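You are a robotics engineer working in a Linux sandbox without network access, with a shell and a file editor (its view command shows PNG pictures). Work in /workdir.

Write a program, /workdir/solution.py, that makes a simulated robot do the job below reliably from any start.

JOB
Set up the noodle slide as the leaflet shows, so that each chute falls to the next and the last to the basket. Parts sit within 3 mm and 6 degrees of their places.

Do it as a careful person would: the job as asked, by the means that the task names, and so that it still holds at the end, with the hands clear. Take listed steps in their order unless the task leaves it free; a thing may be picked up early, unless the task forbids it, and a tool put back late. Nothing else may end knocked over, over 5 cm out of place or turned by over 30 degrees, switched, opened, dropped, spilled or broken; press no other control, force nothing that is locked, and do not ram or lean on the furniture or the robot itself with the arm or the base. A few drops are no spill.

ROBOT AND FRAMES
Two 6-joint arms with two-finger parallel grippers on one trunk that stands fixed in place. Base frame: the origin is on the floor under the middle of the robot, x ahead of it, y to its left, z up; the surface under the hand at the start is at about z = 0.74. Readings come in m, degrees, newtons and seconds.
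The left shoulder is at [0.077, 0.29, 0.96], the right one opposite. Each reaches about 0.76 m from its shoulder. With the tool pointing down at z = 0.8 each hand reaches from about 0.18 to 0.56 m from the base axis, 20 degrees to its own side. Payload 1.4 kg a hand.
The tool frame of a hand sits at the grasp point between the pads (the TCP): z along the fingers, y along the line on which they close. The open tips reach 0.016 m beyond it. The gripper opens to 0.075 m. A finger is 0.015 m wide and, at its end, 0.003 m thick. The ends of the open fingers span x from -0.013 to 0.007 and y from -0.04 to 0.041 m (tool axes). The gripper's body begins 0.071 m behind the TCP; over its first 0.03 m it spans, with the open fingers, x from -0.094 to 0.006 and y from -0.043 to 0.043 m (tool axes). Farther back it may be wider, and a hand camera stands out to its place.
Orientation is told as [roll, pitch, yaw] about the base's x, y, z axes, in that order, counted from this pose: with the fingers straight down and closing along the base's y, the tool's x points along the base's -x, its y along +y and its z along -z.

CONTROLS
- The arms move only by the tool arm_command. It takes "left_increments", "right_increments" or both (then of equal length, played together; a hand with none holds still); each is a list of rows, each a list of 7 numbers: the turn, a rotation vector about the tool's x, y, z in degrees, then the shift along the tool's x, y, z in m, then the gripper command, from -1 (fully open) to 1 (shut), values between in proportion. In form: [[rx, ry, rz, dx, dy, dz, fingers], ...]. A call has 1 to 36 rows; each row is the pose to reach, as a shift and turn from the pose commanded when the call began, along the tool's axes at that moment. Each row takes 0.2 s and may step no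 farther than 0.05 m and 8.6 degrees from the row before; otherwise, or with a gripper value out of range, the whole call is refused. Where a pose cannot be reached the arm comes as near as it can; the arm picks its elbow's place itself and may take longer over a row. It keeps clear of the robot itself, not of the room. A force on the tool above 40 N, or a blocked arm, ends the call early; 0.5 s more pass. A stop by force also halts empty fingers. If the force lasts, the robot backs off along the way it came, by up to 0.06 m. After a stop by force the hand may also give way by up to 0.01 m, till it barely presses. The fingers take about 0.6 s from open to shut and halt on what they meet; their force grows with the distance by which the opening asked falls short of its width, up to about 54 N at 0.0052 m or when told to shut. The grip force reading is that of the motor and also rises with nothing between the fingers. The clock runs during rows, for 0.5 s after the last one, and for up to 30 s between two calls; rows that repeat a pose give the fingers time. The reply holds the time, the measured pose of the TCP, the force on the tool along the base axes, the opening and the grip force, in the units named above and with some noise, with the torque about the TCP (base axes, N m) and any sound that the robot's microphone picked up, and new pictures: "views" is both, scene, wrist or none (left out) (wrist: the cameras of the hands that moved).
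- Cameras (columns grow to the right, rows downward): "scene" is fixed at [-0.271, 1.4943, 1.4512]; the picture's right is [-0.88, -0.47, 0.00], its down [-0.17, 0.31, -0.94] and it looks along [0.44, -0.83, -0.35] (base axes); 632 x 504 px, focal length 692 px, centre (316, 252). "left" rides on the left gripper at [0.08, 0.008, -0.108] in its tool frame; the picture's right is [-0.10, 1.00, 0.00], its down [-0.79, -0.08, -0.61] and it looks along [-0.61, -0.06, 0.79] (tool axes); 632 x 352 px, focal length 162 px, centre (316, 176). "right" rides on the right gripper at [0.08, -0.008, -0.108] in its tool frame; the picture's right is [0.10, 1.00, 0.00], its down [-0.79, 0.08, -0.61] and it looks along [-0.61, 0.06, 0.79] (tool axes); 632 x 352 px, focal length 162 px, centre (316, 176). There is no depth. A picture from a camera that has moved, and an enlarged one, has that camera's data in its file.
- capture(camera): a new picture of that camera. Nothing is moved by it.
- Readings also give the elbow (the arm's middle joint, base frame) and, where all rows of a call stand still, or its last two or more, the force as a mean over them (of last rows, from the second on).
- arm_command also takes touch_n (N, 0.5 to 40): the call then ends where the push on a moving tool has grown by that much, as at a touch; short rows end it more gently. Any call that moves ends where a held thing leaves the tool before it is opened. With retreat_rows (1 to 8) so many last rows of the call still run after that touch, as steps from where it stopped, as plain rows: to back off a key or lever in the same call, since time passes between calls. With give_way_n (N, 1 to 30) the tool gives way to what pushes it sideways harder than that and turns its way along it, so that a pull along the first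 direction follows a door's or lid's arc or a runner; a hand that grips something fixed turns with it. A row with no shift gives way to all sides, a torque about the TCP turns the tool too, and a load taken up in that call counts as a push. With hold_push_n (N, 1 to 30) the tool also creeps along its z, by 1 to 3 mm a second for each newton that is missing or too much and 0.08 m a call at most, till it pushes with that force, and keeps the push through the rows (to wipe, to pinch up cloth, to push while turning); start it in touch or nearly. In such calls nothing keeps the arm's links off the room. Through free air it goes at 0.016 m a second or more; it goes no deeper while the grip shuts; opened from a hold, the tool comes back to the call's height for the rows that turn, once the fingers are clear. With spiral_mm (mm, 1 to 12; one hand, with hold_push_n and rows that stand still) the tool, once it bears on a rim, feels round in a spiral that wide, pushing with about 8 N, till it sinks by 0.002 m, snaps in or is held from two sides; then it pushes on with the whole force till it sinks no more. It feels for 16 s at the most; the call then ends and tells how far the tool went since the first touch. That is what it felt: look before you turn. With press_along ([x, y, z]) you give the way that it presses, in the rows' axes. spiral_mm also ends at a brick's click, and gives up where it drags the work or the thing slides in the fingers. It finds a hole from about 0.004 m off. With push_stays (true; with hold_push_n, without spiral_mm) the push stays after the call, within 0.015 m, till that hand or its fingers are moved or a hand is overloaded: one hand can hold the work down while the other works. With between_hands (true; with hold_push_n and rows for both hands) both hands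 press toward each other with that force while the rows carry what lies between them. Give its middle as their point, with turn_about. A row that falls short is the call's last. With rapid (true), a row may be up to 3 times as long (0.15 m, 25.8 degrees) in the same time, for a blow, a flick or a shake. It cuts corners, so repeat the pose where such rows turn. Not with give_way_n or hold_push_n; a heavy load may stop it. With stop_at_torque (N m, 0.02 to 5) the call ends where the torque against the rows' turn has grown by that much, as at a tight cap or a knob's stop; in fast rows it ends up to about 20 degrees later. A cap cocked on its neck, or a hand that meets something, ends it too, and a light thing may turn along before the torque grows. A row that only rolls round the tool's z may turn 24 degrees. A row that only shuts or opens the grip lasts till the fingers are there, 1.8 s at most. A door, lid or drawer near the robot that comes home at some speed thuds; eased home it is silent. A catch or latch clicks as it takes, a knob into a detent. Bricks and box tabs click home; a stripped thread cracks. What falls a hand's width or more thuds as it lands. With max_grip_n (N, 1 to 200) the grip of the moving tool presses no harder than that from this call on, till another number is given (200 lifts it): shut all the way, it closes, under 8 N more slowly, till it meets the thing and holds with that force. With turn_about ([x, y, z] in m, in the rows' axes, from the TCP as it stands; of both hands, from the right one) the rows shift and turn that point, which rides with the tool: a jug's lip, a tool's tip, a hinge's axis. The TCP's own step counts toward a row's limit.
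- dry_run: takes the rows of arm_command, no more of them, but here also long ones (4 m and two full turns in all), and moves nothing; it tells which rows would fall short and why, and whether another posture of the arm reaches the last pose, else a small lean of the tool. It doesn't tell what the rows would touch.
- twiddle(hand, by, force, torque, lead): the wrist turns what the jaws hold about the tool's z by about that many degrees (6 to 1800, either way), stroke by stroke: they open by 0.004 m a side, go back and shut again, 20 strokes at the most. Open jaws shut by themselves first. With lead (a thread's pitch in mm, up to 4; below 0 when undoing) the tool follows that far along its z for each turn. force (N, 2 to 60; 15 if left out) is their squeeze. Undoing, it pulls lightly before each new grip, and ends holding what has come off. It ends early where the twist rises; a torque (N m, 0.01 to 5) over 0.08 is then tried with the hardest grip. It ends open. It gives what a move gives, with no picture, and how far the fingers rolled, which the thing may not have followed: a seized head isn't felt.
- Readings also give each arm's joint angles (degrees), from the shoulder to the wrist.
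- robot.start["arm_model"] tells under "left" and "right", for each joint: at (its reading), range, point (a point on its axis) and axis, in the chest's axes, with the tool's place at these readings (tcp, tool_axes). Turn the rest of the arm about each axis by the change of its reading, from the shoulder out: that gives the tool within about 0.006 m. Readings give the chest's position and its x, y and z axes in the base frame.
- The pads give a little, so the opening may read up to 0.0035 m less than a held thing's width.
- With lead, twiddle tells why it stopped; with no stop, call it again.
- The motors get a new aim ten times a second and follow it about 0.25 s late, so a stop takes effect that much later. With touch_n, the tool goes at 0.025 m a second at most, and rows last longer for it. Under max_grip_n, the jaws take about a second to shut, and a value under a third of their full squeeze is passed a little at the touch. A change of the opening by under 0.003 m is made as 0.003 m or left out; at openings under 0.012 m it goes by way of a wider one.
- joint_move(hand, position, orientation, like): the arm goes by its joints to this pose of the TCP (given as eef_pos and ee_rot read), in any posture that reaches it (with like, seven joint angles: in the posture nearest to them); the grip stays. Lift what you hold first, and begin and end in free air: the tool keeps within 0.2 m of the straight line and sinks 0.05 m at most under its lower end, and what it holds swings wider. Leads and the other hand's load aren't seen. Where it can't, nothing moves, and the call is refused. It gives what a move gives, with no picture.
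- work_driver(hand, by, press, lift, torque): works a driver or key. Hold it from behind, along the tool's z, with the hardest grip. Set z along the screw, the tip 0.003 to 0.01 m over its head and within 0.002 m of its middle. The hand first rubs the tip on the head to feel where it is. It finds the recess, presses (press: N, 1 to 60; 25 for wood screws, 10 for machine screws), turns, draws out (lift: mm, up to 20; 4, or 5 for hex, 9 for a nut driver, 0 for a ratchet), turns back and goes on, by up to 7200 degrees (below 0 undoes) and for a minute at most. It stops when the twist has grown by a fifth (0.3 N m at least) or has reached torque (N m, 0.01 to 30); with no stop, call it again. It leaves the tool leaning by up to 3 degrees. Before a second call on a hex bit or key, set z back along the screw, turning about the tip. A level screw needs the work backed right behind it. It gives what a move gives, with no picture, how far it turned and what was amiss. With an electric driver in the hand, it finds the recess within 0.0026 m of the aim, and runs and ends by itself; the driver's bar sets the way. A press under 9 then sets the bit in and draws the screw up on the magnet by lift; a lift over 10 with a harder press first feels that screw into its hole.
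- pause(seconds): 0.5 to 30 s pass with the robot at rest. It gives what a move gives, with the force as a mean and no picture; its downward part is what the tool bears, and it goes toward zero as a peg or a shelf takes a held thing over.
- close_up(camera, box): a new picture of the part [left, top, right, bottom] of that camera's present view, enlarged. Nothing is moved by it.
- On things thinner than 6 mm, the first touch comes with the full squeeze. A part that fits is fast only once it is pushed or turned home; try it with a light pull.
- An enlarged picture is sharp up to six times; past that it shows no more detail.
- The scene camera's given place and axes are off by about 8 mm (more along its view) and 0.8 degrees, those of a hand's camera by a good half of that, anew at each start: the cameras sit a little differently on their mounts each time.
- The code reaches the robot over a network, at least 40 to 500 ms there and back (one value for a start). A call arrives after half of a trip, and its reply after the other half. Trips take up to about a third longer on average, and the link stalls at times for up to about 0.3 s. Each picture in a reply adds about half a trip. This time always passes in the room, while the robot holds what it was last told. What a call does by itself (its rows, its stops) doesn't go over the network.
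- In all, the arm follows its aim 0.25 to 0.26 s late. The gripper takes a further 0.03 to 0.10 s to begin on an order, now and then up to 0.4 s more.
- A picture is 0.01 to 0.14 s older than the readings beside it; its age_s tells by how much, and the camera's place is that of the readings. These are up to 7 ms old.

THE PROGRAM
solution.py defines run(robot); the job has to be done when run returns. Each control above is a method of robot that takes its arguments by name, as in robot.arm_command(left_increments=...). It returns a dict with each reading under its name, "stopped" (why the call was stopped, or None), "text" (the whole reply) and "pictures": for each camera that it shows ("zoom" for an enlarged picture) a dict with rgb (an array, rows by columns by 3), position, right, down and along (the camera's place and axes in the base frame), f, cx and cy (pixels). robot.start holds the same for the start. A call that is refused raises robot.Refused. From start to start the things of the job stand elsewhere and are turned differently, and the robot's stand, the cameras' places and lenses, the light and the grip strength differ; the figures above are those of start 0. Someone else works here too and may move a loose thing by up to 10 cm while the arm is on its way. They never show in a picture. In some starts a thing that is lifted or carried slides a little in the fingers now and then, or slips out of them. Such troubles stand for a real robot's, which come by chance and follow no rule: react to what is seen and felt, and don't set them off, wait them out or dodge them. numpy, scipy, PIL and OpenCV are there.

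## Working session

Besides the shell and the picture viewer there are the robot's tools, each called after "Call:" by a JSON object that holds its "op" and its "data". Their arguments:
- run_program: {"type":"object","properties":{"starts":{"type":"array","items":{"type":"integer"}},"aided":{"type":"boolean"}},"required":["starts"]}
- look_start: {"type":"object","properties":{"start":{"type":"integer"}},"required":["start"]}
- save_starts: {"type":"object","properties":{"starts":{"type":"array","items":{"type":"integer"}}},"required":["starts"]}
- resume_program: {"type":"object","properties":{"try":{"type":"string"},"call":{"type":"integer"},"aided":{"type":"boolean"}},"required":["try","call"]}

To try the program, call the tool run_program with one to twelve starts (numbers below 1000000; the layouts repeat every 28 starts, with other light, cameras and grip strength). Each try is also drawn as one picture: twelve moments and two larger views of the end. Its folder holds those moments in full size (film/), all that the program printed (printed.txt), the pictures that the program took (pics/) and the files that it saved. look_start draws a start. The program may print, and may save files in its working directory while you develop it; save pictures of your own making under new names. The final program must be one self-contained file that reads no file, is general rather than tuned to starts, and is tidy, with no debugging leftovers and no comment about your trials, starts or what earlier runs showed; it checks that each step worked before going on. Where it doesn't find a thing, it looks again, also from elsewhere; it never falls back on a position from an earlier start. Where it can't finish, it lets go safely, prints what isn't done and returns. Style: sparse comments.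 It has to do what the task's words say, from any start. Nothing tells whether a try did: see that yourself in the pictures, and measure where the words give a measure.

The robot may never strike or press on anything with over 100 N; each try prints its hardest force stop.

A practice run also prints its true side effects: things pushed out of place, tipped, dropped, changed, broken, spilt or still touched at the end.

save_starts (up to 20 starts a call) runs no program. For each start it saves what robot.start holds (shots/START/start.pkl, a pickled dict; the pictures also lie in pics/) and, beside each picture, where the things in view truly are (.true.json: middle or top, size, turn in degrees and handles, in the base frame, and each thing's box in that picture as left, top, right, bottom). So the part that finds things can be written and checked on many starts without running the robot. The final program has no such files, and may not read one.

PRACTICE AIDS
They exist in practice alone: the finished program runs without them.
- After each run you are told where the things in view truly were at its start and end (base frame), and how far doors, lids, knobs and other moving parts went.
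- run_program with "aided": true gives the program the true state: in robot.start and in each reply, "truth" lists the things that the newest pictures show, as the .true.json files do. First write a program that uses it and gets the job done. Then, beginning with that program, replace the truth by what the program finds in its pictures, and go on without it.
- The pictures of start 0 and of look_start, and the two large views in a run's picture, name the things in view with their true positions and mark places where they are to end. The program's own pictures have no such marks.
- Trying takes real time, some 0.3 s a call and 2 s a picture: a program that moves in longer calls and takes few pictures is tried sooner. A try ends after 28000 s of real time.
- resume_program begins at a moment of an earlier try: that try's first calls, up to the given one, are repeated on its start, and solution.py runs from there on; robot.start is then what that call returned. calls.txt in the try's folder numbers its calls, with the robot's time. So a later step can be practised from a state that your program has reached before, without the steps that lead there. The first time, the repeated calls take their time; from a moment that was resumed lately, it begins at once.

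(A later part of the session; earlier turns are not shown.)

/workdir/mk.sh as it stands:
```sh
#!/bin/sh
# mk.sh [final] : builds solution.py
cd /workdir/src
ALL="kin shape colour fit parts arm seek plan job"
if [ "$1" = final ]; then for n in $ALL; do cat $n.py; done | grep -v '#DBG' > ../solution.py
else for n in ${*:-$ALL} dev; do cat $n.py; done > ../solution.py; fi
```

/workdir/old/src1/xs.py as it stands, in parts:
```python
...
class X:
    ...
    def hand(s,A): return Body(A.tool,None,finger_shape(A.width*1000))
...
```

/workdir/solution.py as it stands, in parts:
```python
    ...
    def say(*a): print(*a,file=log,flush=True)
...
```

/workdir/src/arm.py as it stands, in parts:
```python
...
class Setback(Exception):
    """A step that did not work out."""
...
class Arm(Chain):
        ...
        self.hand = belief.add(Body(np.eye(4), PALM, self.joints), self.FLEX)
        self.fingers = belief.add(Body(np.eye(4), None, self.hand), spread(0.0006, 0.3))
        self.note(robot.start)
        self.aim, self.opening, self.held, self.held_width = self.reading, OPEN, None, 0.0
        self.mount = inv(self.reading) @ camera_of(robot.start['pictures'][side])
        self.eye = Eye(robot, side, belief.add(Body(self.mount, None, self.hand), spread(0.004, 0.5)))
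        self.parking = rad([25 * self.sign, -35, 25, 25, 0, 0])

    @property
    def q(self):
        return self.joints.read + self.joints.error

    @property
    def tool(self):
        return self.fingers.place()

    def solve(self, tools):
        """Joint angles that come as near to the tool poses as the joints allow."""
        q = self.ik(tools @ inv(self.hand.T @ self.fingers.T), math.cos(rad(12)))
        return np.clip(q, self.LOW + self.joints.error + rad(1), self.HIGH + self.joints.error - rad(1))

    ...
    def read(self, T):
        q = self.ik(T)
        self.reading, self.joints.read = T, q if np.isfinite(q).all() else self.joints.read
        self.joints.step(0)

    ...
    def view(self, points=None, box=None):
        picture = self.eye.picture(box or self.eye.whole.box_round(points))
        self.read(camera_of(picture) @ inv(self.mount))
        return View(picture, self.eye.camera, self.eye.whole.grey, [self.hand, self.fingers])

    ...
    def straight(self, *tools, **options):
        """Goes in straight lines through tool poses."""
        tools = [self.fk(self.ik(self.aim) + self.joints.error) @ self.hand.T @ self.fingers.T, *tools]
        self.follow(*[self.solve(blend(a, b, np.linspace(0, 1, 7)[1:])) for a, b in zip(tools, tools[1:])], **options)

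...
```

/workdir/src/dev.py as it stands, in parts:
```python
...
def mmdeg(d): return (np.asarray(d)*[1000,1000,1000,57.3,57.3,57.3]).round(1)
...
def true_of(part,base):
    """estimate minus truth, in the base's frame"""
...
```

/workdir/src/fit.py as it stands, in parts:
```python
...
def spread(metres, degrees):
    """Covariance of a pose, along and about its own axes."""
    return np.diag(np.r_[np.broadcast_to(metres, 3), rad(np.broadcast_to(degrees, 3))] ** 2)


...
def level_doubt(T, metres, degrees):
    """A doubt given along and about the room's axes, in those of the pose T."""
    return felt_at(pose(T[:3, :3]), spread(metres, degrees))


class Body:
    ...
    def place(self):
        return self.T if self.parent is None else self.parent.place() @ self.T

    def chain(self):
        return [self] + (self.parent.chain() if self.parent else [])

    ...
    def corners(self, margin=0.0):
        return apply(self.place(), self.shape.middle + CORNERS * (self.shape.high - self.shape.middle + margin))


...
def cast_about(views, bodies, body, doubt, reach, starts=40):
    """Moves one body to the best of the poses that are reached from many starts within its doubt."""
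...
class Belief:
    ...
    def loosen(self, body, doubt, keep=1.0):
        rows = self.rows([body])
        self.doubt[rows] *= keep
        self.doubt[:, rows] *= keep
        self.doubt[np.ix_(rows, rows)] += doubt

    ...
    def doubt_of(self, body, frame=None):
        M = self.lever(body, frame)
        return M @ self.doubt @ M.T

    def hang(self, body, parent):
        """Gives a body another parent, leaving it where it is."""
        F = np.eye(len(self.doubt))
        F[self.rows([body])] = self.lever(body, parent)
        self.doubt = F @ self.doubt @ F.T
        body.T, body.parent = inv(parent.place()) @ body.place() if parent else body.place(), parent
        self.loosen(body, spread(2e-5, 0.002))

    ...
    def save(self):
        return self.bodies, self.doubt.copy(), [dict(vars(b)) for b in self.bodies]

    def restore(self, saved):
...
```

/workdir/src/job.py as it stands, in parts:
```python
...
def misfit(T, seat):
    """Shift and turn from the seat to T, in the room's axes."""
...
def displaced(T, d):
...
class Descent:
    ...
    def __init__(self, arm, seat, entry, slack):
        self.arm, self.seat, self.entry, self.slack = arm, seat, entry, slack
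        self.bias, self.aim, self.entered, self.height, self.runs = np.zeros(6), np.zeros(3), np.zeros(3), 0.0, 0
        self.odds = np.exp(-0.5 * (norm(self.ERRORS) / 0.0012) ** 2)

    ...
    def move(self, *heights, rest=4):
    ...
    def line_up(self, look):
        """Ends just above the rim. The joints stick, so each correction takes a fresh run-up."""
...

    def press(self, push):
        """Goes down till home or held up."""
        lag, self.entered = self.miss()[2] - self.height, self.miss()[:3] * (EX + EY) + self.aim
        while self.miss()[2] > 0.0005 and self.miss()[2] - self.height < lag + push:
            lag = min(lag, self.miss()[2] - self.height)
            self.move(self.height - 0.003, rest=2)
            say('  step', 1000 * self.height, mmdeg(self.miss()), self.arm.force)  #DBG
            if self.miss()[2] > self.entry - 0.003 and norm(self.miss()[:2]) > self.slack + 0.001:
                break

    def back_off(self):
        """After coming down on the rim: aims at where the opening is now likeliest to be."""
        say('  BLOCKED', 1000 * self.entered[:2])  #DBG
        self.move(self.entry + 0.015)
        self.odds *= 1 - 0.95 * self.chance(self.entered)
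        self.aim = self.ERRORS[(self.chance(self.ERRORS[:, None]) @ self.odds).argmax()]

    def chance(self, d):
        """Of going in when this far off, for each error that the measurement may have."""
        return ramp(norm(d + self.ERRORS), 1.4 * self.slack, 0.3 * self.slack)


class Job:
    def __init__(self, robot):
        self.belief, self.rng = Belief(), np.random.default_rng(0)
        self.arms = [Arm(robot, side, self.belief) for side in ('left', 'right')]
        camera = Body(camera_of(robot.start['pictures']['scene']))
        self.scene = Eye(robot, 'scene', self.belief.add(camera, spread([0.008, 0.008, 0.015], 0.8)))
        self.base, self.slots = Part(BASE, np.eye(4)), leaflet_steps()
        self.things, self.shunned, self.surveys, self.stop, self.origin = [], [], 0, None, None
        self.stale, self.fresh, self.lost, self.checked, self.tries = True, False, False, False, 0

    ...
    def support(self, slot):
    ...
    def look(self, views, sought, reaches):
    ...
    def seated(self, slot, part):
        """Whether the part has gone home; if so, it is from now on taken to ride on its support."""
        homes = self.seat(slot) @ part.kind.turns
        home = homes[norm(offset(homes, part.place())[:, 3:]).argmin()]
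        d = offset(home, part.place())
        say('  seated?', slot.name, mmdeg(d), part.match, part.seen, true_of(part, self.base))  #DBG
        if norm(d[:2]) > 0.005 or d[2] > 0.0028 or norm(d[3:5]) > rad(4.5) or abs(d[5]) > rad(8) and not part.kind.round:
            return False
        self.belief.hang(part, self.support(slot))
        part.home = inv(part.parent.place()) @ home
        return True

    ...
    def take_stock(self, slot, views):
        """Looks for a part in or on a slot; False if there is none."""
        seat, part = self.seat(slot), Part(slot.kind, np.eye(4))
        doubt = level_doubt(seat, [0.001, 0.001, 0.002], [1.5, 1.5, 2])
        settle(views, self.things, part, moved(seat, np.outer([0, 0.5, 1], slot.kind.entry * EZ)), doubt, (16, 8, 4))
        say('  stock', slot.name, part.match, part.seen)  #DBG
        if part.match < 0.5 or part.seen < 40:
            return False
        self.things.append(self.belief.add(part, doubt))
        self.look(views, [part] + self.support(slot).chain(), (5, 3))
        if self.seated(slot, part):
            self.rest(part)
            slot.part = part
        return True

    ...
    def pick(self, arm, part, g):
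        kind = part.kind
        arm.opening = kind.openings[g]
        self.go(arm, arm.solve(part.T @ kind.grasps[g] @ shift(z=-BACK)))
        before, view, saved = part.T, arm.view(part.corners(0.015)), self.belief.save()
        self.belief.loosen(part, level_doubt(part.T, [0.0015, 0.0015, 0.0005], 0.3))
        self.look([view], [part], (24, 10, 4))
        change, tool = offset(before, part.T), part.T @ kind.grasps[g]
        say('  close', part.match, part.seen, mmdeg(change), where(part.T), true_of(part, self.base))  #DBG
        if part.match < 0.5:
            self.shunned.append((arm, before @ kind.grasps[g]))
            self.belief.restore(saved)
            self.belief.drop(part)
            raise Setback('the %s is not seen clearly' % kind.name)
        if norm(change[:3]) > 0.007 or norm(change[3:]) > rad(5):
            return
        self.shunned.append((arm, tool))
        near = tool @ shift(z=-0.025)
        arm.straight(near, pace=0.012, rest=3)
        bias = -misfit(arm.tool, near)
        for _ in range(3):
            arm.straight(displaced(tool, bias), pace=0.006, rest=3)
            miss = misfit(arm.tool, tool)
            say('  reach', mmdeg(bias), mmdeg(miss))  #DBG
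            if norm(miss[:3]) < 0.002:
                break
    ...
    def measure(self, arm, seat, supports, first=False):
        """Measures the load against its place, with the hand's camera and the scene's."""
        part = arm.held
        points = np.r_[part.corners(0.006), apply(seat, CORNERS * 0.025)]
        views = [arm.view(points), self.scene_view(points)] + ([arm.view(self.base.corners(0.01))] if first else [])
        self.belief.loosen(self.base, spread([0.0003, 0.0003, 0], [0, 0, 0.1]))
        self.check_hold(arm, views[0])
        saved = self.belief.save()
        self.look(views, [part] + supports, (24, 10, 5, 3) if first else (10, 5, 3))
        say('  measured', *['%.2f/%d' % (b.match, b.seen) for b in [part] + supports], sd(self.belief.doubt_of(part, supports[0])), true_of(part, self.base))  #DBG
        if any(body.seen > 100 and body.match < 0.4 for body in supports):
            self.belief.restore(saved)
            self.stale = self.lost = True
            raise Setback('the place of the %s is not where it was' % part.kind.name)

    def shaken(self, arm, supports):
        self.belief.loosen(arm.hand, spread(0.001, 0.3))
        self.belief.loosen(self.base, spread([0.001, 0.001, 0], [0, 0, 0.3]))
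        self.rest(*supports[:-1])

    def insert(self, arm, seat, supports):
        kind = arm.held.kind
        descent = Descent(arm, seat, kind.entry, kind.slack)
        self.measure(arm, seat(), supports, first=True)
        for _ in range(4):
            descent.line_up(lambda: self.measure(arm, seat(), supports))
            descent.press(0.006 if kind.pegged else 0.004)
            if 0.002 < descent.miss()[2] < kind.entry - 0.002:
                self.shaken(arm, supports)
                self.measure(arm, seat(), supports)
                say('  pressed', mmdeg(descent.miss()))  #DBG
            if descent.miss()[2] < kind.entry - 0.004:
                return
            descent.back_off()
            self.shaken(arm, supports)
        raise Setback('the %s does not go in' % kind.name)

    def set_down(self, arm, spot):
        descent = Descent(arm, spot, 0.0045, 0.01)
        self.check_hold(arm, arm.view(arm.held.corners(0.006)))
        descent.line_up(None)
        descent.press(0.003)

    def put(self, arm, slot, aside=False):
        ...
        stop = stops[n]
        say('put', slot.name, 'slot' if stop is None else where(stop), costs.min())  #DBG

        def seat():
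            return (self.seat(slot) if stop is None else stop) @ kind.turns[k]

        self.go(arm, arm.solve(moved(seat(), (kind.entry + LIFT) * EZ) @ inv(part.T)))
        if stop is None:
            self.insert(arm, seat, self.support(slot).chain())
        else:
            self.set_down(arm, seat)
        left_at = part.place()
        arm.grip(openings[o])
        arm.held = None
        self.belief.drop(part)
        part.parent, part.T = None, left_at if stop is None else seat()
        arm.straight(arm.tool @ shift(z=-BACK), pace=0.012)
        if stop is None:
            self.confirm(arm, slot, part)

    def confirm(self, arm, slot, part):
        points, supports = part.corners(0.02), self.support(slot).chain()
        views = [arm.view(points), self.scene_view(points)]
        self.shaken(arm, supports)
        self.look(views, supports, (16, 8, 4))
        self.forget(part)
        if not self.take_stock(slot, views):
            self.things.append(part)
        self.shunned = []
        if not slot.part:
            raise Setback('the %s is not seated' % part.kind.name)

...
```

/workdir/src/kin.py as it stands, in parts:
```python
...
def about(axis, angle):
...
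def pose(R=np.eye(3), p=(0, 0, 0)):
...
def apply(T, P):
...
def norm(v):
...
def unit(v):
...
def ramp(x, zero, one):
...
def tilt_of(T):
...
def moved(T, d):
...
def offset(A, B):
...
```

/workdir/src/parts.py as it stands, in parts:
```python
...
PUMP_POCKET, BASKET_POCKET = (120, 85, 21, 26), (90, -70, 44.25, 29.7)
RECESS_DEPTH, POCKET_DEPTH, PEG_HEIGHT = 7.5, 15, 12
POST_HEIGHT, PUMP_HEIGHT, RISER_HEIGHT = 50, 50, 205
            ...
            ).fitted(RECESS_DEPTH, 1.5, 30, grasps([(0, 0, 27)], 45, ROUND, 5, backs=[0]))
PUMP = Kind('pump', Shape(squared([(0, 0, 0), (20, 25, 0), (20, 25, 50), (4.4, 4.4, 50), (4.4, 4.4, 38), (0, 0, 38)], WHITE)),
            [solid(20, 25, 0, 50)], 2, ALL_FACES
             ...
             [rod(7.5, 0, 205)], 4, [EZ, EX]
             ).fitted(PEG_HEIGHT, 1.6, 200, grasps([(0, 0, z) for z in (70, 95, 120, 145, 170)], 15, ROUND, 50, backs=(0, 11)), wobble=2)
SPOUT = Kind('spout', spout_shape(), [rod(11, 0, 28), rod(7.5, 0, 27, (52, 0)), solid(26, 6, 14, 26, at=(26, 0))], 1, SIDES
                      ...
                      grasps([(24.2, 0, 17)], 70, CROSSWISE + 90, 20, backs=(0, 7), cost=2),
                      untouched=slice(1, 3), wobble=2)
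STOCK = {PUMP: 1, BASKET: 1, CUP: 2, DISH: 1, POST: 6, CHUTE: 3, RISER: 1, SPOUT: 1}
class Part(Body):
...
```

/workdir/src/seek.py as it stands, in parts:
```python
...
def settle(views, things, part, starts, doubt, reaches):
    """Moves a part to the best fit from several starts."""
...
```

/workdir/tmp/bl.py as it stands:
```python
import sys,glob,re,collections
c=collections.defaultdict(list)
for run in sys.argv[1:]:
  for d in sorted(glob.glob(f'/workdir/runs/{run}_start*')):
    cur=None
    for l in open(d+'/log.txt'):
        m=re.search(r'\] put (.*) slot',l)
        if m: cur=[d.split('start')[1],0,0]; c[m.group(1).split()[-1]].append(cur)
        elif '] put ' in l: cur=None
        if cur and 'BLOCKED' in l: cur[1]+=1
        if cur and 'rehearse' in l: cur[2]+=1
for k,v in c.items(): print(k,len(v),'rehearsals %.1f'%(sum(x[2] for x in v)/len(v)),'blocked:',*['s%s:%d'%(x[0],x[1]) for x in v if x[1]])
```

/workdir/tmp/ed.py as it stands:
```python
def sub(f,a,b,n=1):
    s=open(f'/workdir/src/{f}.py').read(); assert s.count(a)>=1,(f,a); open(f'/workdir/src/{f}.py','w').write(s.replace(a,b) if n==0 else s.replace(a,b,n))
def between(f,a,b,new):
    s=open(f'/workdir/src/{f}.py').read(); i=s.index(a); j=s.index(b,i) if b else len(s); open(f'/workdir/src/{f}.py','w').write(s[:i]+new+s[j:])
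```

```bash
cd /workdir/tmp; cat > e2.py <<'E'
from ed import *
sub('parts',"RECESS_DEPTH, POCKET_DEPTH, PEG_HEIGHT = 7.5, 15, 12","RECESS_DEPTH, POCKET_DEPTH, PEG_HEIGHT = 8, 16, 12")
sub('parts',"(20, 25, 0), (20, 25, 50), (4.4, 4.4, 50), (4.4, 4.4, 38)","(20, 24.8, 0), (20, 24.8, 50), (5, 5, 50), (5, 5, 38)")
sub('parts',"backs=(0, 11)), wobble=2)","backs=(0, 11)), wobble=4)")
sub('parts',"untouched=slice(1, 3), wobble=2)","untouched=slice(1, 3), wobble=5)")
sub('arm','''    def solve(self, tools):''','''    @property
    def target(self):
        return self.fk(self.ik(self.aim) + self.joints.error) @ self.hand.T @ self.fingers.T

    def solve(self, tools):''')
sub('arm',"tools = [self.fk(self.ik(self.aim) + self.joints.error) @ self.hand.T @ self.fingers.T, *tools]","tools = [self.target, *tools]")
between('job','    def press(self, push):','    def chance(','''    def press(self, push):
        """Goes down till home or held up."""
        lag, self.entered = self.miss()[2] - self.height, self.miss()[:3] * (EX + EY) + self.aim
        self.grip = self.arm.held.T
        while self.miss()[2] > 0.0005 and self.miss()[2] - self.height < lag + push:
            lag = min(lag, self.miss()[2] - self.height)
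            self.move(self.height - 0.003, rest=2)
            say('  step', 1000 * self.height, mmdeg(self.miss()), self.arm.force)  #DBG
            if norm(self.miss()[:2]) > self.slack + (0.001 if self.miss()[2] > self.entry - 0.003 else 0.0025):
                break

    def left(self):
        """How far the highest point of the load's foot still has to go."""
        kind = self.arm.held.kind
        return self.miss()[2] + norm(self.miss()[3:5]) * (0.005 if kind.pegged else kind.shape.high[1])

    def back_off(self):
        """After coming down on the rim: aims at where the opening is now likeliest to be."""
        part = self.arm.held
        raised = np.cross(EZ, misfit(part.place(), part.parent.place() @ self.grip)[3:]) * (not part.kind.pegged)
        say('  BLOCKED', 1000 * self.entered[:2], deg(raised[:2]))  #DBG
        self.move(self.entry + 0.015)
        self.odds *= 1 - 0.95 * self.chance(self.entered)
        if norm(raised) > rad(2):
            self.odds *= 0.05 + ramp((self.entered + self.ERRORS) @ unit(raised), 0, self.slack)
        self.aim = self.ERRORS[(self.chance(self.ERRORS[:, None]) @ self.odds).argmax()]

''')
sub('job',"        self.odds = np.exp(-0.5 * (norm(self.ERRORS) / 0.0012) ** 2)","        self.odds, self.grip = np.exp(-0.5 * (norm(self.ERRORS) / 0.0012) ** 2), arm.held.T")
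sub('job',"self.checked, self.tries = True, False, False, False, 0","self.checked, self.tries, self.rocks = True, False, False, False, 0, 0")
between('job',"        if norm(d[:2]) > 0.005 or d[2] > 0.0028","        self.belief.hang(part, self.support(slot))",'''        if norm(d[:2]) > 0.005 or d[2] > 0.0028 or norm(d[3:5]) > part.kind.play[3] + rad(4) or abs(d[5]) > rad(8) and not part.kind.round:
            return False
        if part.kind is SPOUT:  #DBG
            say('  riser leans', mmdeg(offset(slot.on.part.home, slot.on.part.T)))  #DBG
        if part.kind is SPOUT and self.rocks < 4 and tilt_of(slot.on.part.T) > rad(1.2):
            return False
''')
between('job',"        seat, part = self.seat(slot), Part(slot.kind, np.eye(4))","        say('  stock'",'''        seat = self.seat(slot)
        doubt = level_doubt(seat, [0.001, 0.001, 0.002], [1.5, 1.5, 2]) + spread(0, np.r_[deg(slot.kind.play[3:5]) / 2, 0])
        snug = doubt * np.outer(*[[1, 1, 0.2, 1, 1, 1]] * 2)
        part = settle(views, self.things, Part(slot.kind, seat), [seat], snug, (16, 8, 4))
        proud = settle(views, self.things, Part(slot.kind, seat), moved(seat, np.outer([0.25, 0.6, 1], slot.kind.entry * EZ)), doubt, (16, 8, 4))
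        say('  snug/proud', part.detail, proud.detail, mmdeg(offset(seat, proud.T)))  #DBG
        part, doubt = (proud, doubt) if proud.detail > part.detail + 0.03 else (part, snug)
''')
between('job',"        before, view, saved = part.T, arm.view(part.corners(0.015))","        change, tool = offset",'''        before, view, saved = part.T, arm.view(part.corners(0.015)), self.belief.save()
        self.belief.loosen(part, level_doubt(part.T, [0.0015, 0.0015, 0.0008], 0.3))
        self.look([view], [part], (24, 10, 4))
        if part.match < 0.7:
            other, doubt = Part(kind, before), level_doubt(before, 0.004, 4)
            others = [t for t in self.things if t is not part]
            cast_about([view], others + [other], other, doubt, 60)
            say('  wide', part.match, part.detail)  #DBG
            if settle([view], others, other, [other.T], doubt, (10, 4)).detail > part.detail + 0.05:
                self.belief.restore(saved)
                part.T = other.T
                self.belief.add(part, doubt)
                self.look([view], [part], (6, 3))
''')
between('job',"        self.look(views, [part] + supports, (24, 10, 5, 3) if first else (10, 5, 3))","    def shaken(",'''        for reaches in (24, 10, 5, 3) if first else (10, 5, 3), (80, 30, 12, 4):
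            self.look(views, [part] + supports, reaches)
            say('  measured', *['%.2f/%d' % (b.match, b.seen) for b in [part] + supports], sd(self.belief.doubt_of(part, supports[0])), true_of(part, self.base))  #DBG
            if all(body.seen < 100 or body.match > 0.4 for body in supports):
                return
            self.belief.restore(saved)
        self.stale = self.lost = True
        raise Setback('the place of the %s is not where it was' % part.kind.name)

''')
between('job',"        for _ in range(4):\n            descent.line_up","    def set_down(",'''        for _ in range(6):
            descent.line_up(lambda: self.measure(arm, seat(), supports))
            descent.press(0.006 if kind.pegged else 0.004)
            self.shaken(arm, supports)
            self.measure(arm, seat(), supports)
            say('  pressed', mmdeg(descent.miss()), 1000 * descent.left())  #DBG
            if descent.left() < kind.entry - 0.004:
                return
            descent.back_off()
            self.shaken(arm, supports)
        raise Setback('the %s does not go in' % kind.name)

    def rock(self, arm, slot):
        """The spout's weight tips the riser in its socket, unless that has been rocked back first."""
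        riser = self.support(slot)
        riser.T, self.rocks = riser.home, self.rocks + 1
        seat, foot = self.seat(slot), apply(riser.place(), PEG_HEIGHT / 1000 * EZ)
        R = about(seat[:3, 1], -rad(4.5))
        tool = displaced(arm.target, -misfit(arm.held.place(), seat) * (1, 1, 0, 1, 1, 1))
        arm.straight(pose(R, foot - R @ foot) @ tool, pace=0.003, rest=3)
        say('  rocked', mmdeg(offset(seat, arm.held.place())), arm.force)  #DBG
        for _ in range(4):
            arm.straight(tool, pace=0.003, rest=3)
            miss = misfit(arm.held.place(), seat)[:3] * (EX + EY)
            say('  back', mmdeg(offset(seat, arm.held.place())), arm.force)  #DBG
            if norm(miss) < 0.0012:
                break
            tool = moved(tool, -0.7 * miss)

''')
sub('job','''            self.insert(arm, seat, self.support(slot).chain())
''','''            self.insert(arm, seat, self.support(slot).chain())
            if kind is SPOUT:
                self.rock(arm, slot)
''')
sub('job',"self.look(views, supports, (16, 8, 4))","self.look(views, supports, (40, 16, 8, 4))")
E
python e2.py; cd ..; ./mk.sh; python -c "
import time;t=time.time();exec(open('solution.py').read());print(time.time()-t)"
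```

```text
1.6000306606292725
```

Call:
{"op": "run_program", "data": {"starts": [2,3,6,8,9,10,11,12], "aided": true}}

```text
start 2: the program ran to its end; ended at 2330 s after 1007 calls; force stops 0; side effects: none; picture: runs/024_start2/film.png
truly, at the start (base frame, m): noodle slide base middle [0.494, 0.001, 0.757], turned -172.0 degrees; post piece middle [0.439, -0.23, 0.776], turned -90.0 degrees; bamboo chute middle [0.443, 0.256, 0.77], turned -90.0 degrees; post piece middle [0.508, -0.405, 0.776], turned -175.0 degrees; post piece middle [0.439, -0.29, 0.776], turned -90.0 degrees; bamboo chute middle [0.517, 0.256, 0.77], turned -90.0 degrees; post piece middle [0.614, -0.353, 0.776], turned -91.0 degrees; post piece middle [0.439, -0.35, 0.776], turned -90.0 degrees; post piece middle [0.503, -0.35, 0.776], turned -90.0 degrees; bamboo chute middle [0.591, 0.256, 0.77], turned -90.0 degrees; dipping cup middle [0.445, -0.42, 0.77], turned -90.0 degrees; dipping cup middle [0.507, -0.482, 0.77], turned -90.0 degrees; noodle basket middle [0.532, 0.423, 0.764], turned -90.0 degrees; spring onion dish middle [0.447, 0.423, 0.757], turned -90.0 degrees; water pump middle [0.554, -0.243, 0.77], turned 93.0 degrees; riser pipe middle [0.592, -0.425, 0.848], turned -90.0 degrees
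truly, at the end (base frame, m): noodle slide base middle [0.494, 0.001, 0.757], turned -172.0 degrees; post piece middle [0.519, 0.076, 0.793], turned 8.0 degrees; bamboo chute middle [0.506, -0.083, 0.937], turned 9.0 degrees; post piece middle [0.506, -0.083, 0.843], turned -171.0 degrees; post piece middle [0.592, -0.01, 0.793], turned 8.0 degrees; bamboo chute middle [0.52, 0.076, 0.837], turned -172.0 degrees; post piece middle [0.506, -0.083, 0.893], turned -81.0 degrees; post piece middle [0.506, -0.083, 0.793], turned -81.0 degrees; post piece middle [0.592, -0.011, 0.843], turned -82.0 degrees; bamboo chute middle [0.592, -0.011, 0.887], turned 98.0 degrees; dipping cup middle [0.454, -0.011, 0.779], turned -67.0 degrees; dipping cup middle [0.385, -0.021, 0.779], turned -67.0 degrees; noodle basket middle [0.395, 0.058, 0.765], turned -172.0 degrees; spring onion dish middle [0.523, -0.003, 0.766], turned -122.0 degrees; water pump middle [0.387, -0.1, 0.771], turned -172.0 degrees; riser pipe middle [0.387, -0.1, 0.886], turned 8.0 degrees
Not in place: spout

start 3: the program ran to its end; ended at 1346 s after 687 calls; force stops 0; side effects: none; picture: runs/024_start3/film.png
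truly, at the start (base frame, m): noodle slide base middle [0.515, -0.022, 0.757], turned -87.0 degrees; post piece middle [0.439, -0.23, 0.776], turned -90.0 degrees; bamboo chute middle [0.469, 0.251, 0.77], turned -89.0 degrees; post piece middle [0.494, -0.275, 0.776], turned -19.0 degrees; post piece middle [0.439, -0.29, 0.776], turned -90.0 degrees; bamboo chute middle [0.543, 0.253, 0.77], turned -89.0 degrees; post piece middle [0.523, -0.408, 0.776], turned -141.0 degrees; post piece middle [0.439, -0.35, 0.776], turned -90.0 degrees; post piece middle [0.515, -0.228, 0.776], turned 83.0 degrees; bamboo chute middle [0.616, 0.255, 0.77], turned -89.0 degrees; dipping cup middle [0.445, -0.42, 0.77], turned -90.0 degrees; dipping cup middle [0.522, -0.47, 0.77], turned -178.0 degrees; noodle basket middle [0.553, 0.42, 0.764], turned -89.0 degrees; spring onion dish middle [0.468, 0.418, 0.757], turned -89.0 degrees; water pump middle [0.583, -0.24, 0.77], turned -90.0 degrees; riser pipe middle [0.592, -0.425, 0.848], turned -90.0 degrees
truly, at the end (base frame, m): noodle slide base middle [0.515, -0.022, 0.757], turned -87.0 degrees; post piece middle [0.601, -0.017, 0.843], turned -87.0 degrees; bamboo chute middle [0.536, 0.074, 0.887], turned -177.0 degrees; post piece middle [0.535, 0.074, 0.843], turned 3.0 degrees; post piece middle [0.444, 0.008, 0.793], turned -86.0 degrees; bamboo chute middle [0.444, 0.009, 0.837], turned -85.0 degrees; post piece middle [0.535, 0.074, 0.793], turned -177.0 degrees; post piece middle [0.6, -0.017, 0.793], turned -87.0 degrees; post piece middle [0.601, -0.018, 0.893], turned 3.0 degrees; bamboo chute middle [0.601, -0.018, 0.937], turned 93.0 degrees; dipping cup middle [0.527, -0.063, 0.779], turned -55.0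 degrees; dipping cup middle [0.531, -0.135, 0.779], turned -38.0 degrees; noodle basket middle [0.452, -0.117, 0.765], turned 93.0 degrees; spring onion dish middle [0.522, 0.007, 0.766], turned -140.0 degrees; water pump middle [0.608, -0.137, 0.771], turned -86.0 degrees; riser pipe middle [0.608, -0.137, 0.886], turned 3.0 degrees

start 6: the program ran to its end; ended at 3061 s after 1386 calls; force stops 0; side effects: none; picture: runs/024_start6/film.png
truly, at the start (base frame, m): noodle slide base middle [0.491, -0.07, 0.757], turned -91.0 degrees; post piece middle [0.389, -0.28, 0.776], turned -90.0 degrees; bamboo chute middle [0.39, 0.203, 0.77], turned -88.0 degrees; post piece middle [0.466, -0.34, 0.776], turned 26.0 degrees; post piece middle [0.389, -0.34, 0.776], turned -90.0 degrees; bamboo chute middle [0.464, 0.205, 0.77], turned -88.0 degrees; post piece middle [0.455, -0.448, 0.776], turned -77.0 degrees; post piece middle [0.389, -0.4, 0.776], turned -90.0 degrees; post piece middle [0.537, -0.399, 0.776], turned 115.0 degrees; bamboo chute middle [0.649, 0.291, 0.766], turned -159.0 degrees; dipping cup middle [0.395, -0.47, 0.77], turned -90.0 degrees; dipping cup middle [0.457, -0.532, 0.77], turned -90.0 degrees; noodle basket middle [0.474, 0.373, 0.764], turned -88.0 degrees; spring onion dish middle [0.389, 0.37, 0.757], turned -88.0 degrees; water pump middle [0.548, -0.331, 0.77], turned -155.0 degrees; riser pipe middle [0.542, -0.475, 0.848], turned -90.0 degrees
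truly, at the end (base frame, m): noodle slide base middle [0.491, -0.07, 0.757], turned -91.0 degrees; post piece middle [0.518, 0.024, 0.793], turned -1.0 degrees; bamboo chute middle [0.577, -0.072, 0.937], turned 89.0 degrees; post piece middle [0.422, -0.034, 0.793], turned -1.0 degrees; post piece middle [0.577, -0.072, 0.793], turned -91.0 degrees; bamboo chute middle [0.422, -0.034, 0.837], turned -91.0 degrees; post piece middle [0.519, 0.024, 0.843], turned -92.0 degrees; post piece middle [0.577, -0.072, 0.843], turned -92.0 degrees; post piece middle [0.577, -0.072, 0.893], turned -91.0 degrees; bamboo chute middle [0.519, 0.024, 0.887], turned 178.0 degrees; dipping cup middle [0.496, -0.183, 0.779], turned -34.0 degrees; dipping cup middle [0.498, -0.112, 0.779], turned 56.0 degrees; noodle basket middle [0.42, -0.16, 0.765], turned 89.0 degrees; spring onion dish middle [0.501, -0.043, 0.766], turned -155.0 degrees; water pump middle [0.575, -0.192, 0.771], turned -91.0 degrees; riser pipe middle [0.575, -0.192, 0.886], turned -1.0 degrees
Not in place: spout

start 8: the program ran to its end; ended at 1940 s after 858 calls; force stops 0; side effects: none; picture: runs/024_start8/film.png
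truly, at the start (base frame, m): noodle slide base middle [0.51, 0.074, 0.757], turned -91.0 degrees; post piece middle [0.439, -0.13, 0.776], turned -90.0 degrees; bamboo chute middle [0.446, 0.356, 0.77], turned -93.0 degrees; post piece middle [0.503, -0.13, 0.776], turned -90.0 degrees; post piece middle [0.439, -0.19, 0.776], turned -90.0 degrees; bamboo chute middle [0.52, 0.352, 0.77], turned -93.0 degrees; post piece middle [0.503, -0.19, 0.776], turned -90.0 degrees; post piece middle [0.439, -0.25, 0.776], turned -90.0 degrees; post piece middle [0.496, -0.237, 0.776], turned -46.0 degrees; bamboo chute middle [0.619, 0.439, 0.77], turned -82.0 degrees; dipping cup middle [0.445, -0.32, 0.77], turned -90.0 degrees; dipping cup middle [0.515, -0.335, 0.77], turned 92.0 degrees; noodle basket middle [0.545, 0.518, 0.764], turned -93.0 degrees; spring onion dish middle [0.46, 0.523, 0.757], turned -93.0 degrees; water pump middle [0.563, -0.135, 0.77], turned 147.0 degrees; riser pipe middle [0.592, -0.325, 0.848], turned -90.0 degrees
truly, at the end (base frame, m): noodle slide base middle [0.51, 0.074, 0.757], turned -91.0 degrees; post piece middle [0.441, 0.111, 0.793], turned -1.0 degrees; bamboo chute middle [0.538, 0.169, 0.887], turned 177.0 degrees; post piece middle [0.537, 0.169, 0.793], turned -92.0 degrees; post piece middle [0.595, 0.072, 0.793], turned -91.0 degrees; bamboo chute middle [0.441, 0.111, 0.837], turned -91.0 degrees; post piece middle [0.596, 0.072, 0.893], turned -91.0 degrees; post piece middle [0.537, 0.169, 0.843], turned -93.0 degrees; post piece middle [0.595, 0.072, 0.843], turned -1.0 degrees; bamboo chute middle [0.596, 0.072, 0.937], turned 89.0 degrees; dipping cup middle [0.518, 0.033, 0.779], turned -78.0 degrees;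 dipping cup middle [0.514, -0.036, 0.779], turned 122.0 degrees; noodle basket middle [0.438, -0.015, 0.765], turned 89.0 degrees; spring onion dish middle [0.518, 0.102, 0.766], turned 179.0 degrees; water pump middle [0.592, -0.048, 0.771], turned 89.0 degrees; riser pipe middle [0.592, -0.047, 0.886], turned -1.0 degrees

start 9: the program ran to its end; ended at 1606 s after 733 calls; force stops 0; side effects: none; picture: runs/024_start9/film.png
truly, at the start (base frame, m): noodle slide base middle [0.512, 0.074, 0.757], turned -91.0 degrees; post piece middle [0.439, -0.13, 0.776], turned -90.0 degrees; bamboo chute middle [0.443, 0.356, 0.77], turned -90.0 degrees; post piece middle [0.493, -0.115, 0.776], turned 153.0 degrees; post piece middle [0.439, -0.19, 0.776], turned -90.0 degrees; bamboo chute middle [0.517, 0.356, 0.77], turned -90.0 degrees; post piece middle [0.503, -0.19, 0.776], turned -90.0 degrees; post piece middle [0.439, -0.25, 0.776], turned -90.0 degrees; post piece middle [0.503, -0.25, 0.776], turned -90.0 degrees; bamboo chute middle [0.613, 0.375, 0.77], turned 103.0 degrees; dipping cup middle [0.445, -0.32, 0.77], turned -90.0 degrees; dipping cup middle [0.519, -0.324, 0.77], turned 71.0 degrees; noodle basket middle [0.532, 0.523, 0.764], turned -90.0 degrees; spring onion dish middle [0.447, 0.523, 0.757], turned -90.0 degrees; water pump middle [0.583, -0.14, 0.77], turned -90.0 degrees; riser pipe middle [0.592, -0.325, 0.848], turned -90.0 degrees
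truly, at the end (base frame, m): noodle slide base middle [0.513, 0.074, 0.757], turned -91.0 degrees; post piece middle [0.54, 0.169, 0.793], turned -1.0 degrees; bamboo chute middle [0.444, 0.111, 0.837], turned -91.0 degrees; post piece middle [0.54, 0.169, 0.843], turned 179.0 degrees; post piece middle [0.598, 0.072, 0.793], turned -91.0 degrees; bamboo chute middle [0.541, 0.169, 0.887], turned 180.0 degrees; post piece middle [0.598, 0.072, 0.843], turned -1.0 degrees; post piece middle [0.444, 0.11, 0.793], turned -1.0 degrees; post piece middle [0.598, 0.072, 0.893], turned -91.0 degrees; bamboo chute middle [0.598, 0.071, 0.937], turned 89.0 degrees; dipping cup middle [0.519, 0.033, 0.779], turned -58.0 degrees; dipping cup middle [0.518, -0.039, 0.779], turned 81.0 degrees; noodle basket middle [0.441, -0.015, 0.765], turned 89.0 degrees; spring onion dish middle [0.521, 0.102, 0.766], turned -15.0 degrees; water pump middle [0.594, -0.047, 0.771], turned -91.0 degrees; riser pipe middle [0.595, -0.046, 0.886], turned -1.0 degrees

start 10: the program ran to its end; ended at 1608 s after 846 calls; force stops 0; side effects: none; picture: runs/024_start10/film.png
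truly, at the start (base frame, m): noodle slide base middle [0.528, 0.023, 0.757], turned -90.0 degrees; post piece middle [0.439, -0.18, 0.776], turned -90.0 degrees; bamboo chute middle [0.43, 0.303, 0.77], turned -94.0 degrees; post piece middle [0.52, -0.227, 0.776], turned -145.0 degrees; post piece middle [0.439, -0.24, 0.776], turned -90.0 degrees; bamboo chute middle [0.504, 0.299, 0.77], turned -94.0 degrees; post piece middle [0.648, -0.193, 0.771], turned 11.0 degrees; post piece middle [0.439, -0.3, 0.776], turned -90.0 degrees; post piece middle [0.544, -0.282, 0.776], turned -157.0 degrees; bamboo chute middle [0.655, 0.344, 0.766], turned -143.0 degrees; dipping cup middle [0.445, -0.37, 0.77], turned -90.0 degrees; dipping cup middle [0.507, -0.432, 0.77], turned -90.0 degrees; noodle basket middle [0.529, 0.465, 0.764], turned -94.0 degrees; spring onion dish middle [0.444, 0.47, 0.757], turned -94.0 degrees; water pump middle [0.583, -0.19, 0.77], turned -90.0 degrees; riser pipe middle [0.592, -0.375, 0.848], turned -90.0 degrees
truly, at the end (base frame, m): noodle slide base middle [0.529, 0.023, 0.757], turned -90.0 degrees; post piece middle [0.459, 0.058, 0.793], turned -90.0 degrees; bamboo chute middle [0.459, 0.058, 0.837], turned -91.0 degrees; post piece middle [0.554, 0.118, 0.843], turned -90.0 degrees; post piece middle [0.614, 0.023, 0.793], turned -90.0 degrees; bamboo chute middle [0.615, 0.023, 0.937], turned 89.0 degrees; post piece middle [0.614, 0.023, 0.893], turned -1.0 degrees; post piece middle [0.554, 0.118, 0.793], turned -90.0 degrees; post piece middle [0.614, 0.023, 0.843], turned -90.0 degrees; bamboo chute middle [0.554, 0.117, 0.887], turned -180.0 degrees; dipping cup middle [0.536, -0.09, 0.779], turned -21.0 degrees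; dipping cup middle [0.537, -0.02, 0.779], turned -75.0 degrees; noodle basket middle [0.46, -0.068, 0.765], turned 90.0 degrees; spring onion dish middle [0.536, 0.051, 0.766], turned -142.0 degrees; water pump middle [0.615, -0.097, 0.771], turned -89.0 degrees; riser pipe middle [0.615, -0.097, 0.886], turned 2.0 degrees

start 11: the program ran to its end; ended at 1852 s after 897 calls; force stops 0; side effects: none; picture: runs/024_start11/film.png
truly, at the start (base frame, m): noodle slide base middle [0.498, 0.027, 0.757], turned -90.0 degrees; post piece middle [0.436, -0.181, 0.776], turned -90.0 degrees; bamboo chute middle [0.443, 0.306, 0.77], turned -90.0 degrees; post piece middle [0.584, -0.301, 0.776], turned -64.0 degrees; post piece middle [0.436, -0.241, 0.776], turned -90.0 degrees; bamboo chute middle [0.517, 0.306, 0.77], turned -90.0 degrees; post piece middle [0.511, -0.264, 0.776], turned 127.0 degrees; post piece middle [0.437, -0.301, 0.776], turned -90.0 degrees; post piece middle [0.514, -0.336, 0.776], turned -56.0 degrees; bamboo chute middle [0.591, 0.306, 0.77], turned -90.0 degrees; dipping cup middle [0.443, -0.371, 0.77], turned -90.0 degrees; dipping cup middle [0.506, -0.432, 0.77], turned -90.0 degrees; noodle basket middle [0.532, 0.473, 0.764], turned -90.0 degrees; spring onion dish middle [0.447, 0.473, 0.757], turned -90.0 degrees; water pump middle [0.58, -0.19, 0.77], turned -90.0 degrees; riser pipe middle [0.59, -0.375, 0.848], turned -90.0 degrees
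truly, at the end (base frame, m): noodle slide base middle [0.498, 0.027, 0.757], turned -90.0 degrees; post piece middle [0.428, 0.062, 0.793], turned -90.0 degrees; bamboo chute middle [0.428, 0.062, 0.837], turned -90.0 degrees; post piece middle [0.583, 0.027, 0.893], turned -1.0 degrees; post piece middle [0.524, 0.122, 0.843], turned -91.0 degrees; bamboo chute middle [0.524, 0.122, 0.887], turned 179.0 degrees; post piece middle [0.583, 0.027, 0.793], turned 180.0 degrees; post piece middle [0.583, 0.027, 0.843], turned -1.0 degrees; post piece middle [0.523, 0.122, 0.793], turned -90.0 degrees; bamboo chute middle [0.583, 0.026, 0.937], turned 89.0 degrees; dipping cup middle [0.505, -0.014, 0.779], turned 7.0 degrees; dipping cup middle [0.506, -0.085, 0.779], turned -46.0 degrees; noodle basket middle [0.427, -0.062, 0.765], turned -90.0 degrees; spring onion dish middle [0.506, 0.055, 0.766], turned -145.0 degrees; water pump middle [0.582, -0.094, 0.771], turned -89.0 degrees; riser pipe middle [0.583, -0.093, 0.886], turned 1.0 degrees

start 12: the program ran to its end; ended at 2994 s after 1457 calls; force stops 0; side effects: none; picture: runs/024_start12/film.png
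truly, at the start (base frame, m): noodle slide base middle [0.524, -0.023, 0.757], turned -90.0 degrees; post piece middle [0.44, -0.228, 0.776], turned -90.0 degrees; bamboo chute middle [0.443, 0.256, 0.77], turned -90.0 degrees; post piece middle [0.614, -0.33, 0.776], turned -10.0 degrees; post piece middle [0.44, -0.288, 0.776], turned -90.0 degrees; bamboo chute middle [0.517, 0.256, 0.77], turned -90.0 degrees; post piece middle [0.53, -0.275, 0.776], turned -170.0 degrees; post piece middle [0.44, -0.348, 0.776], turned -90.0 degrees; post piece middle [0.549, -0.369, 0.776], turned 38.0 degrees; bamboo chute middle [0.591, 0.256, 0.77], turned -90.0 degrees; dipping cup middle [0.446, -0.418, 0.77], turned -90.0 degrees; dipping cup middle [0.507, -0.481, 0.77], turned -90.0 degrees; noodle basket middle [0.532, 0.423, 0.764], turned -90.0 degrees; spring onion dish middle [0.447, 0.423, 0.757], turned -90.0 degrees; water pump middle [0.607, -0.239, 0.77], turned -180.0 degrees; riser pipe middle [0.593, -0.424, 0.848], turned -90.0 degrees
truly, at the end (base frame, m): noodle slide base middle [0.525, -0.023, 0.757], turned -89.0 degrees; post piece middle [0.55, 0.072, 0.843], turned -91.0 degrees; bamboo chute middle [0.455, 0.011, 0.837], turned -90.0 degrees; post piece middle [0.611, -0.023, 0.893], turned 1.0 degrees; post piece middle [0.455, 0.011, 0.793], turned -89.0 degrees; bamboo chute middle [0.611, -0.023, 0.937], turned 90.0 degrees; post piece middle [0.611, -0.022, 0.843], turned -179.0 degrees; post piece middle [0.61, -0.022, 0.793], turned -89.0 degrees; post piece middle [0.549, 0.072, 0.793], turned 91.0 degrees; bamboo chute middle [0.55, 0.072, 0.887], turned 179.0 degrees; dipping cup middle [0.534, -0.135, 0.779], turned -34.0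 degrees; dipping cup middle [0.534, -0.065, 0.779], turned -67.0 degrees; noodle basket middle [0.458, -0.115, 0.765], turned 91.0 degrees; spring onion dish middle [0.534, 0.004, 0.766], turned -152.0 degrees; water pump middle [0.613, -0.141, 0.771], turned -89.0 degrees; riser pipe middle [0.465, -0.309, 0.757], turned -96.0 degrees
Not in place: riser, spout
```

```bash
cd /workdir; ./sm 024; python tmp/bl.py 024; cd tmp; python tr.py 024:2 024:3 024:6 024:8 024:9 024:10 024:11 | cut -c1-600
```

```text
== 10 [846 p301 1186s] 393 post is not to be seen in the fingers;426 post is not to be seen in the fingers;454 post is not to be seen in the fingers;496 post is not to be seen in the fingers;516 post is not to be seen in the fingers;535 post is not to be seen in the fingers;
== 11 [897 p317 1277s] 162 cup is not seen clearly;805 spout does not go in;849 GONE spout 0.77 65;
== 12 [1456 p465 2091s] 789 riser does not go in;873 riser does not go in;966 riser does not go in;1053 riser does not go in;1150 riser does not go in;1235 riser does not go in;1334 riser does not go in;1440 riser does not go in;
== 2 [1006 p374 1483s] 671 spout is not seated;718 place of the spout is not where it was;730 place of the spout is not where it was;810 spout is not seated;855 place of the spout is not where it was;867 place of the spout is not where it was;945 spout is not seated;990 place of the spout is not where it was;
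== 3 [687 p253 961s] 
== 6 [1385 p396 2023s] 618 chute does not go in;782 place is out of reach;1113 chute does not go in;1260 spout is not seated;1290 no spout within reach;1320 no spout within reach;1350 no spout within reach;1380 no spout within reach;
== 8 [858 p277 1377s] 206 pump does not go in;
== 9 [733 p268 1103s] 151 cup is not seen clearly;
pump 9 rehearsals 19.6 blocked: s2:1 s8:6
basket 8 rehearsals 7.0 blocked: s6:1
cup 16 rehearsals 6.1 blocked: s6:1 s8:1
dish 8 rehearsals 7.2 blocked: s12:1 s9:1
post 54 rehearsals 5.4 blocked: s2:1
chute 27 rehearsals 14.0 blocked: s10:1 s12:5 s6:6 s6:6 s6:6
riser 15 rehearsals 22.5 blocked: s12:6 s12:6 s12:6 s12:6 s12:6 s12:6 s12:6 s12:6 s3:1 s6:1
spout 15 rehearsals 8.8 blocked: s11:6 s6:1 s9:2
024:2 | 631:0,0,117 t0 | 634:0,0,115 t0 | 663:-7,-1,115 t4 | 664:1,1,115 t1 | 666:-1,0,115 t0 | 668:5,0,115 t3 | 706:6,2,115 t3 | 708:0,0,115 t0 | 798:1,0,115 t0 | 801:2,1,115 t1 | 804:-6,-1,115 t4 | 805:1,0,115 t1 | 807:5,1,115 t3 | 845:5,2,115 t3 | 847:0,0,115 t0 | 935:0,1,115 t0 | 938:-6,-1,115 t4 | 939:1,1,115 t1 | 940:1,0,115 t0 | 942:5,1,115 t3 | 980:5,2,115 t3 | 982:0,1,115 t0 | 983:0,0,115 t0
024:3 | 609:0,0,117 t1 | 610:0,0,115 t1 | 613:0,0,115 t0 | 614:0,-1,115 t0 | 653:0,0,115 t0 | 655:0,-1,115 t0 | 656:0,0,115 t0 | 657:0,-1,115 t0 | 658:1,0,115 t0 | 659:2,0,115 t1 | 660:3,0,115 t2 | 663:0,-6,115 t4 | 664:-2,-1,115 t1 | 665:0,-1,115 t0 | 666:0,0,115 t0
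024:6 | 1197:-3,-2,116 t2 | 1200:0,0,115 t0 | 1236:2,1,115 t1 | 1239:0,0,115 t0 | 1248:1,0,115 t0 | 1249:1,0,115 t1 | 1250:3,1,115 t2 | 1253:0,-11,115 t6 | 1254:0,1,115 t1 | 1255:0,2,115 t2 | 1256:1,3,115 t2 | 1257:0,0,115 t0
024:8 | 774:3,5,118 t3 | 777:2,4,115 t3 | 778:0,1,115 t0 | 829:-1,1,115 t0 | 833:0,-7,115 t4 | 834:0,0,115 t0 | 836:-1,0,115 t0 | 837:0,1,115 t0
024:9 | 639:1,-1,118 t1 | 640:1,-1,116 t1 | 641:1,-1,115 t1 | 644:1,0,115 t0 | 669:1,0,115 t1 | 670:2,1,115 t1 | 671:3,1,115 t2 | 674:1,0,115 t0 | 687:2,0,115 t1 | 690:1,0,115 t0 | 700:0,-1,115 t0 | 701:-1,-1,115 t1 | 702:0,-1,115 t1 | 704:0,-1,115 t0 | 707:1,-7,115 t4 | 708:2,0,115 t1 | 709:1,0,115 t0 | 710:0,-1,115 t1 | 711:0,0,115 t0 | 712:1,1,115 t1
024:10 | 783:0,-1,117 t0 | 784:0,-1,115 t0 | 788:0,0,115 t0 | 816:0,-1,115 t0 | 819:1,0,115 t0 | 822:1,-7,115 t4 | 823:2,1,115 t1 | 824:0,0,115 t0
024:11 | 666:0,1,117 t1 | 669:0,0,115 t0 | 716:1,0,115 t1 | 717:2,1,115 t1 | 720:0,0,115 t0 | 735:1,0,115 t0 | 736:3,1,115 t1 | 739:0,0,115 t0 | 747:1,0,115 t0 | 748:3,1,115 t1 | 751:0,0,115 t0 | 767:1,0,115 t0 | 768:1,1,115 t1 | 769:2,2,115 t2 | 772:1,0,115 t0 | 785:0,0,115 t0 | 786:2,1,115 t1 | 789:1,0,115 t0 | 801:1,0,115 t1 | 802:3,1,115 t1 | 805:0,0,115 t0 | 818:0,1,115 t0 | 819:0,1,115 t1 | 820:0,1,115 t0 | 825:2,-6,115 t4 | 826:2,1,115 t1 | 827:0,1,115 t1 | 828:1,1,115 t1
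```

```bash
cd /workdir; N=60 W=140 ./lg 024:12 670 790 'step|BLOCK|measured|pressed|seated|put|PICK|gripped|close'
```

```text
671 measured 0.86/543 0.96/119 0.96/27 0.00/1 0.00/1 [0.6 0.3 0.1 0.2 0.2 2.4] ERR(-1 0 -0 y-0 t0/0)
671 pressed [-1.4 -0.4 0. -0.4 -0.5 -0.1] 0.07
675 seated? highest chute [0.9 -0.8 -0.2 -0.2 0. 1.] 0.88 547 ERR(1 1 0 y-0 t0/0)
679 PICK 14 riser right 0.06 (600 -415 746 y0 t1) lean 60.01 15.0 False
681 close 0.88 143 [2.2 -1. 0.7 -0.1 -0.2 -0.9] (602 -416 746 y-1 t1) ERR(-3 -3 1 y-2 t1/0)
685 gripped 0.75 [1.2 -0.7 0.1 -0.8 0.4 -0.2] [1.3 1.2 0.8 0.6 0.7 2.9]
686 put riser slot 0.2
690 measured 0.90/220 0.96/224 0.93/240 [0.7 0.6 0.3 0.8 0.9 1.7] ERR(1 2 1 y-1 t5/3)
694 measured 0.81/150 0.90/125 0.92/172 [1.3 1.2 0.5 1.2 1.2 1.9] ERR(1 2 1 y-0 t1/2)
708 step 10.5 [1.3 -0.7 12.3 0.2 -0.3 -0.1] [0.4 -0.2 3.]
709 step 7.5 [3.1 0.4 11.8 0.4 -1. -0.1] [-1.4 -0.9 3.7]
711 measured 0.76/135 0.93/117 0.92/155 [1.2 1. 0.5 1. 1. 1.8] ERR(1 2 1 y-1 t1/4)
711 pressed [4.5 0.3 13.4 0.3 -0.9 -0.1] 13.52
711 BLOCKED [0.94 -0.36] [-0. -0.]
715 measured 0.82/111 0.91/120 0.89/166 [1.6 1.5 0.6 1.4 1.6 2.1] ERR(5 4 1 y-1 t2/3)
723 step 10.5 [0.2 -0.2 11.9 0. -0.3 -0.2] [0.5 -0.5 2.3]
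724 step 7.5 [2.6 1.4 11.5 0.3 -1. 0.1] [-2.6 0. 3.6]
726 measured 0.85/142 0.91/117 0.94/144 [1.1 1. 0.4 0.9 1. 1.8] ERR(6 6 2 y0 t1/5)
726 pressed [3. 1. 13.1 -0.3 -0.7 0.] 13.12
726 BLOCKED [-0.62 0.05] [-0. -0.]
730 measured 0.79/113 0.90/119 0.90/150 [0.9 0.8 0.4 0.7 0.8 1.7] ERR(6 5 1 y0 t1/5)
744 step 7.5 [3.2 1.3 12.1 0.4 -0.9 0.2] [-0.5 -0.2 3.]
746 measured 0.73/140 0.92/118 0.93/141 [0.9 0.8 0.4 0.6 0.7 1.5] ERR(6 6 2 y0 t1/6)
746 pressed [5.1 0.9 13.3 0.6 -1. 0.2] 13.37
746 BLOCKED [0.87 2.1] [0. 0.]
750 measured 0.76/135 0.89/122 0.91/150 [0.9 0.8 0.4 0.6 0.7 1.4] ERR(6 6 2 y0 t0/5)
759 step 10.5 [1. 0.4 12.4 0.2 -0.6 0.1] [-2.8 -1. 2.6]
760 step 7.5 [2.7 1.7 12.5 0.3 -1.1 0.1] [-1.5 -1. 3.5]
762 measured 0.81/148 0.93/112 0.95/151 [1.1 0.9 0.4 0.8 0.9 1.8] ERR(7 7 2 y-0 t1/6)
762 pressed [4.2 -1.6 13. -0.9 -0.2 -0.3] 13.04
762 BLOCKED [-1.04 -1.61] [-0. -0.]
767 measured 0.74/155 0.91/116 0.92/142 [1. 0.9 0.4 0.7 0.8 1.5] ERR(6 6 2 y-0 t1/7)
770 step 10.5 [1.6 1.1 13.2 0.2 -0.5 0.] [-1. -0.7 2.4]
771 step 7.5 [3.8 2.5 12.7 0.4 -1.1 0.2] [-4. -0.4 4.2]
773 measured 0.71/161 0.85/121 0.95/140 [0.9 0.8 0.4 0.6 0.7 1.4] ERR(7 7 2 y1 t1/7)
773 pressed [4.8 1.8 13.3 0.2 -1. 0.5] 13.42
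773 BLOCKED [-1.35 0.94] [-0. -0.]
778 measured 0.71/117 0.89/122 0.97/144 [0.9 0.8 0.4 0.6 0.6 1.3] ERR(7 7 2 y1 t0/6)
786 step 10.5 [2.7 -0.1 12.9 0.1 -0.7 0.] [0.2 -0.1 2.8]
788 measured 0.77/154 0.92/117 0.95/143 [0.8 0.7 0.3 0.6 0.6 1.3] ERR(7 7 2 y-0 t1/7)
788 pressed [4. -1.6 13.6 -0.2 -0.4 -0.3] 13.68
788 BLOCKED [2.11 -0.48] [-0. -0.]
790 put riser slot 0.2
```

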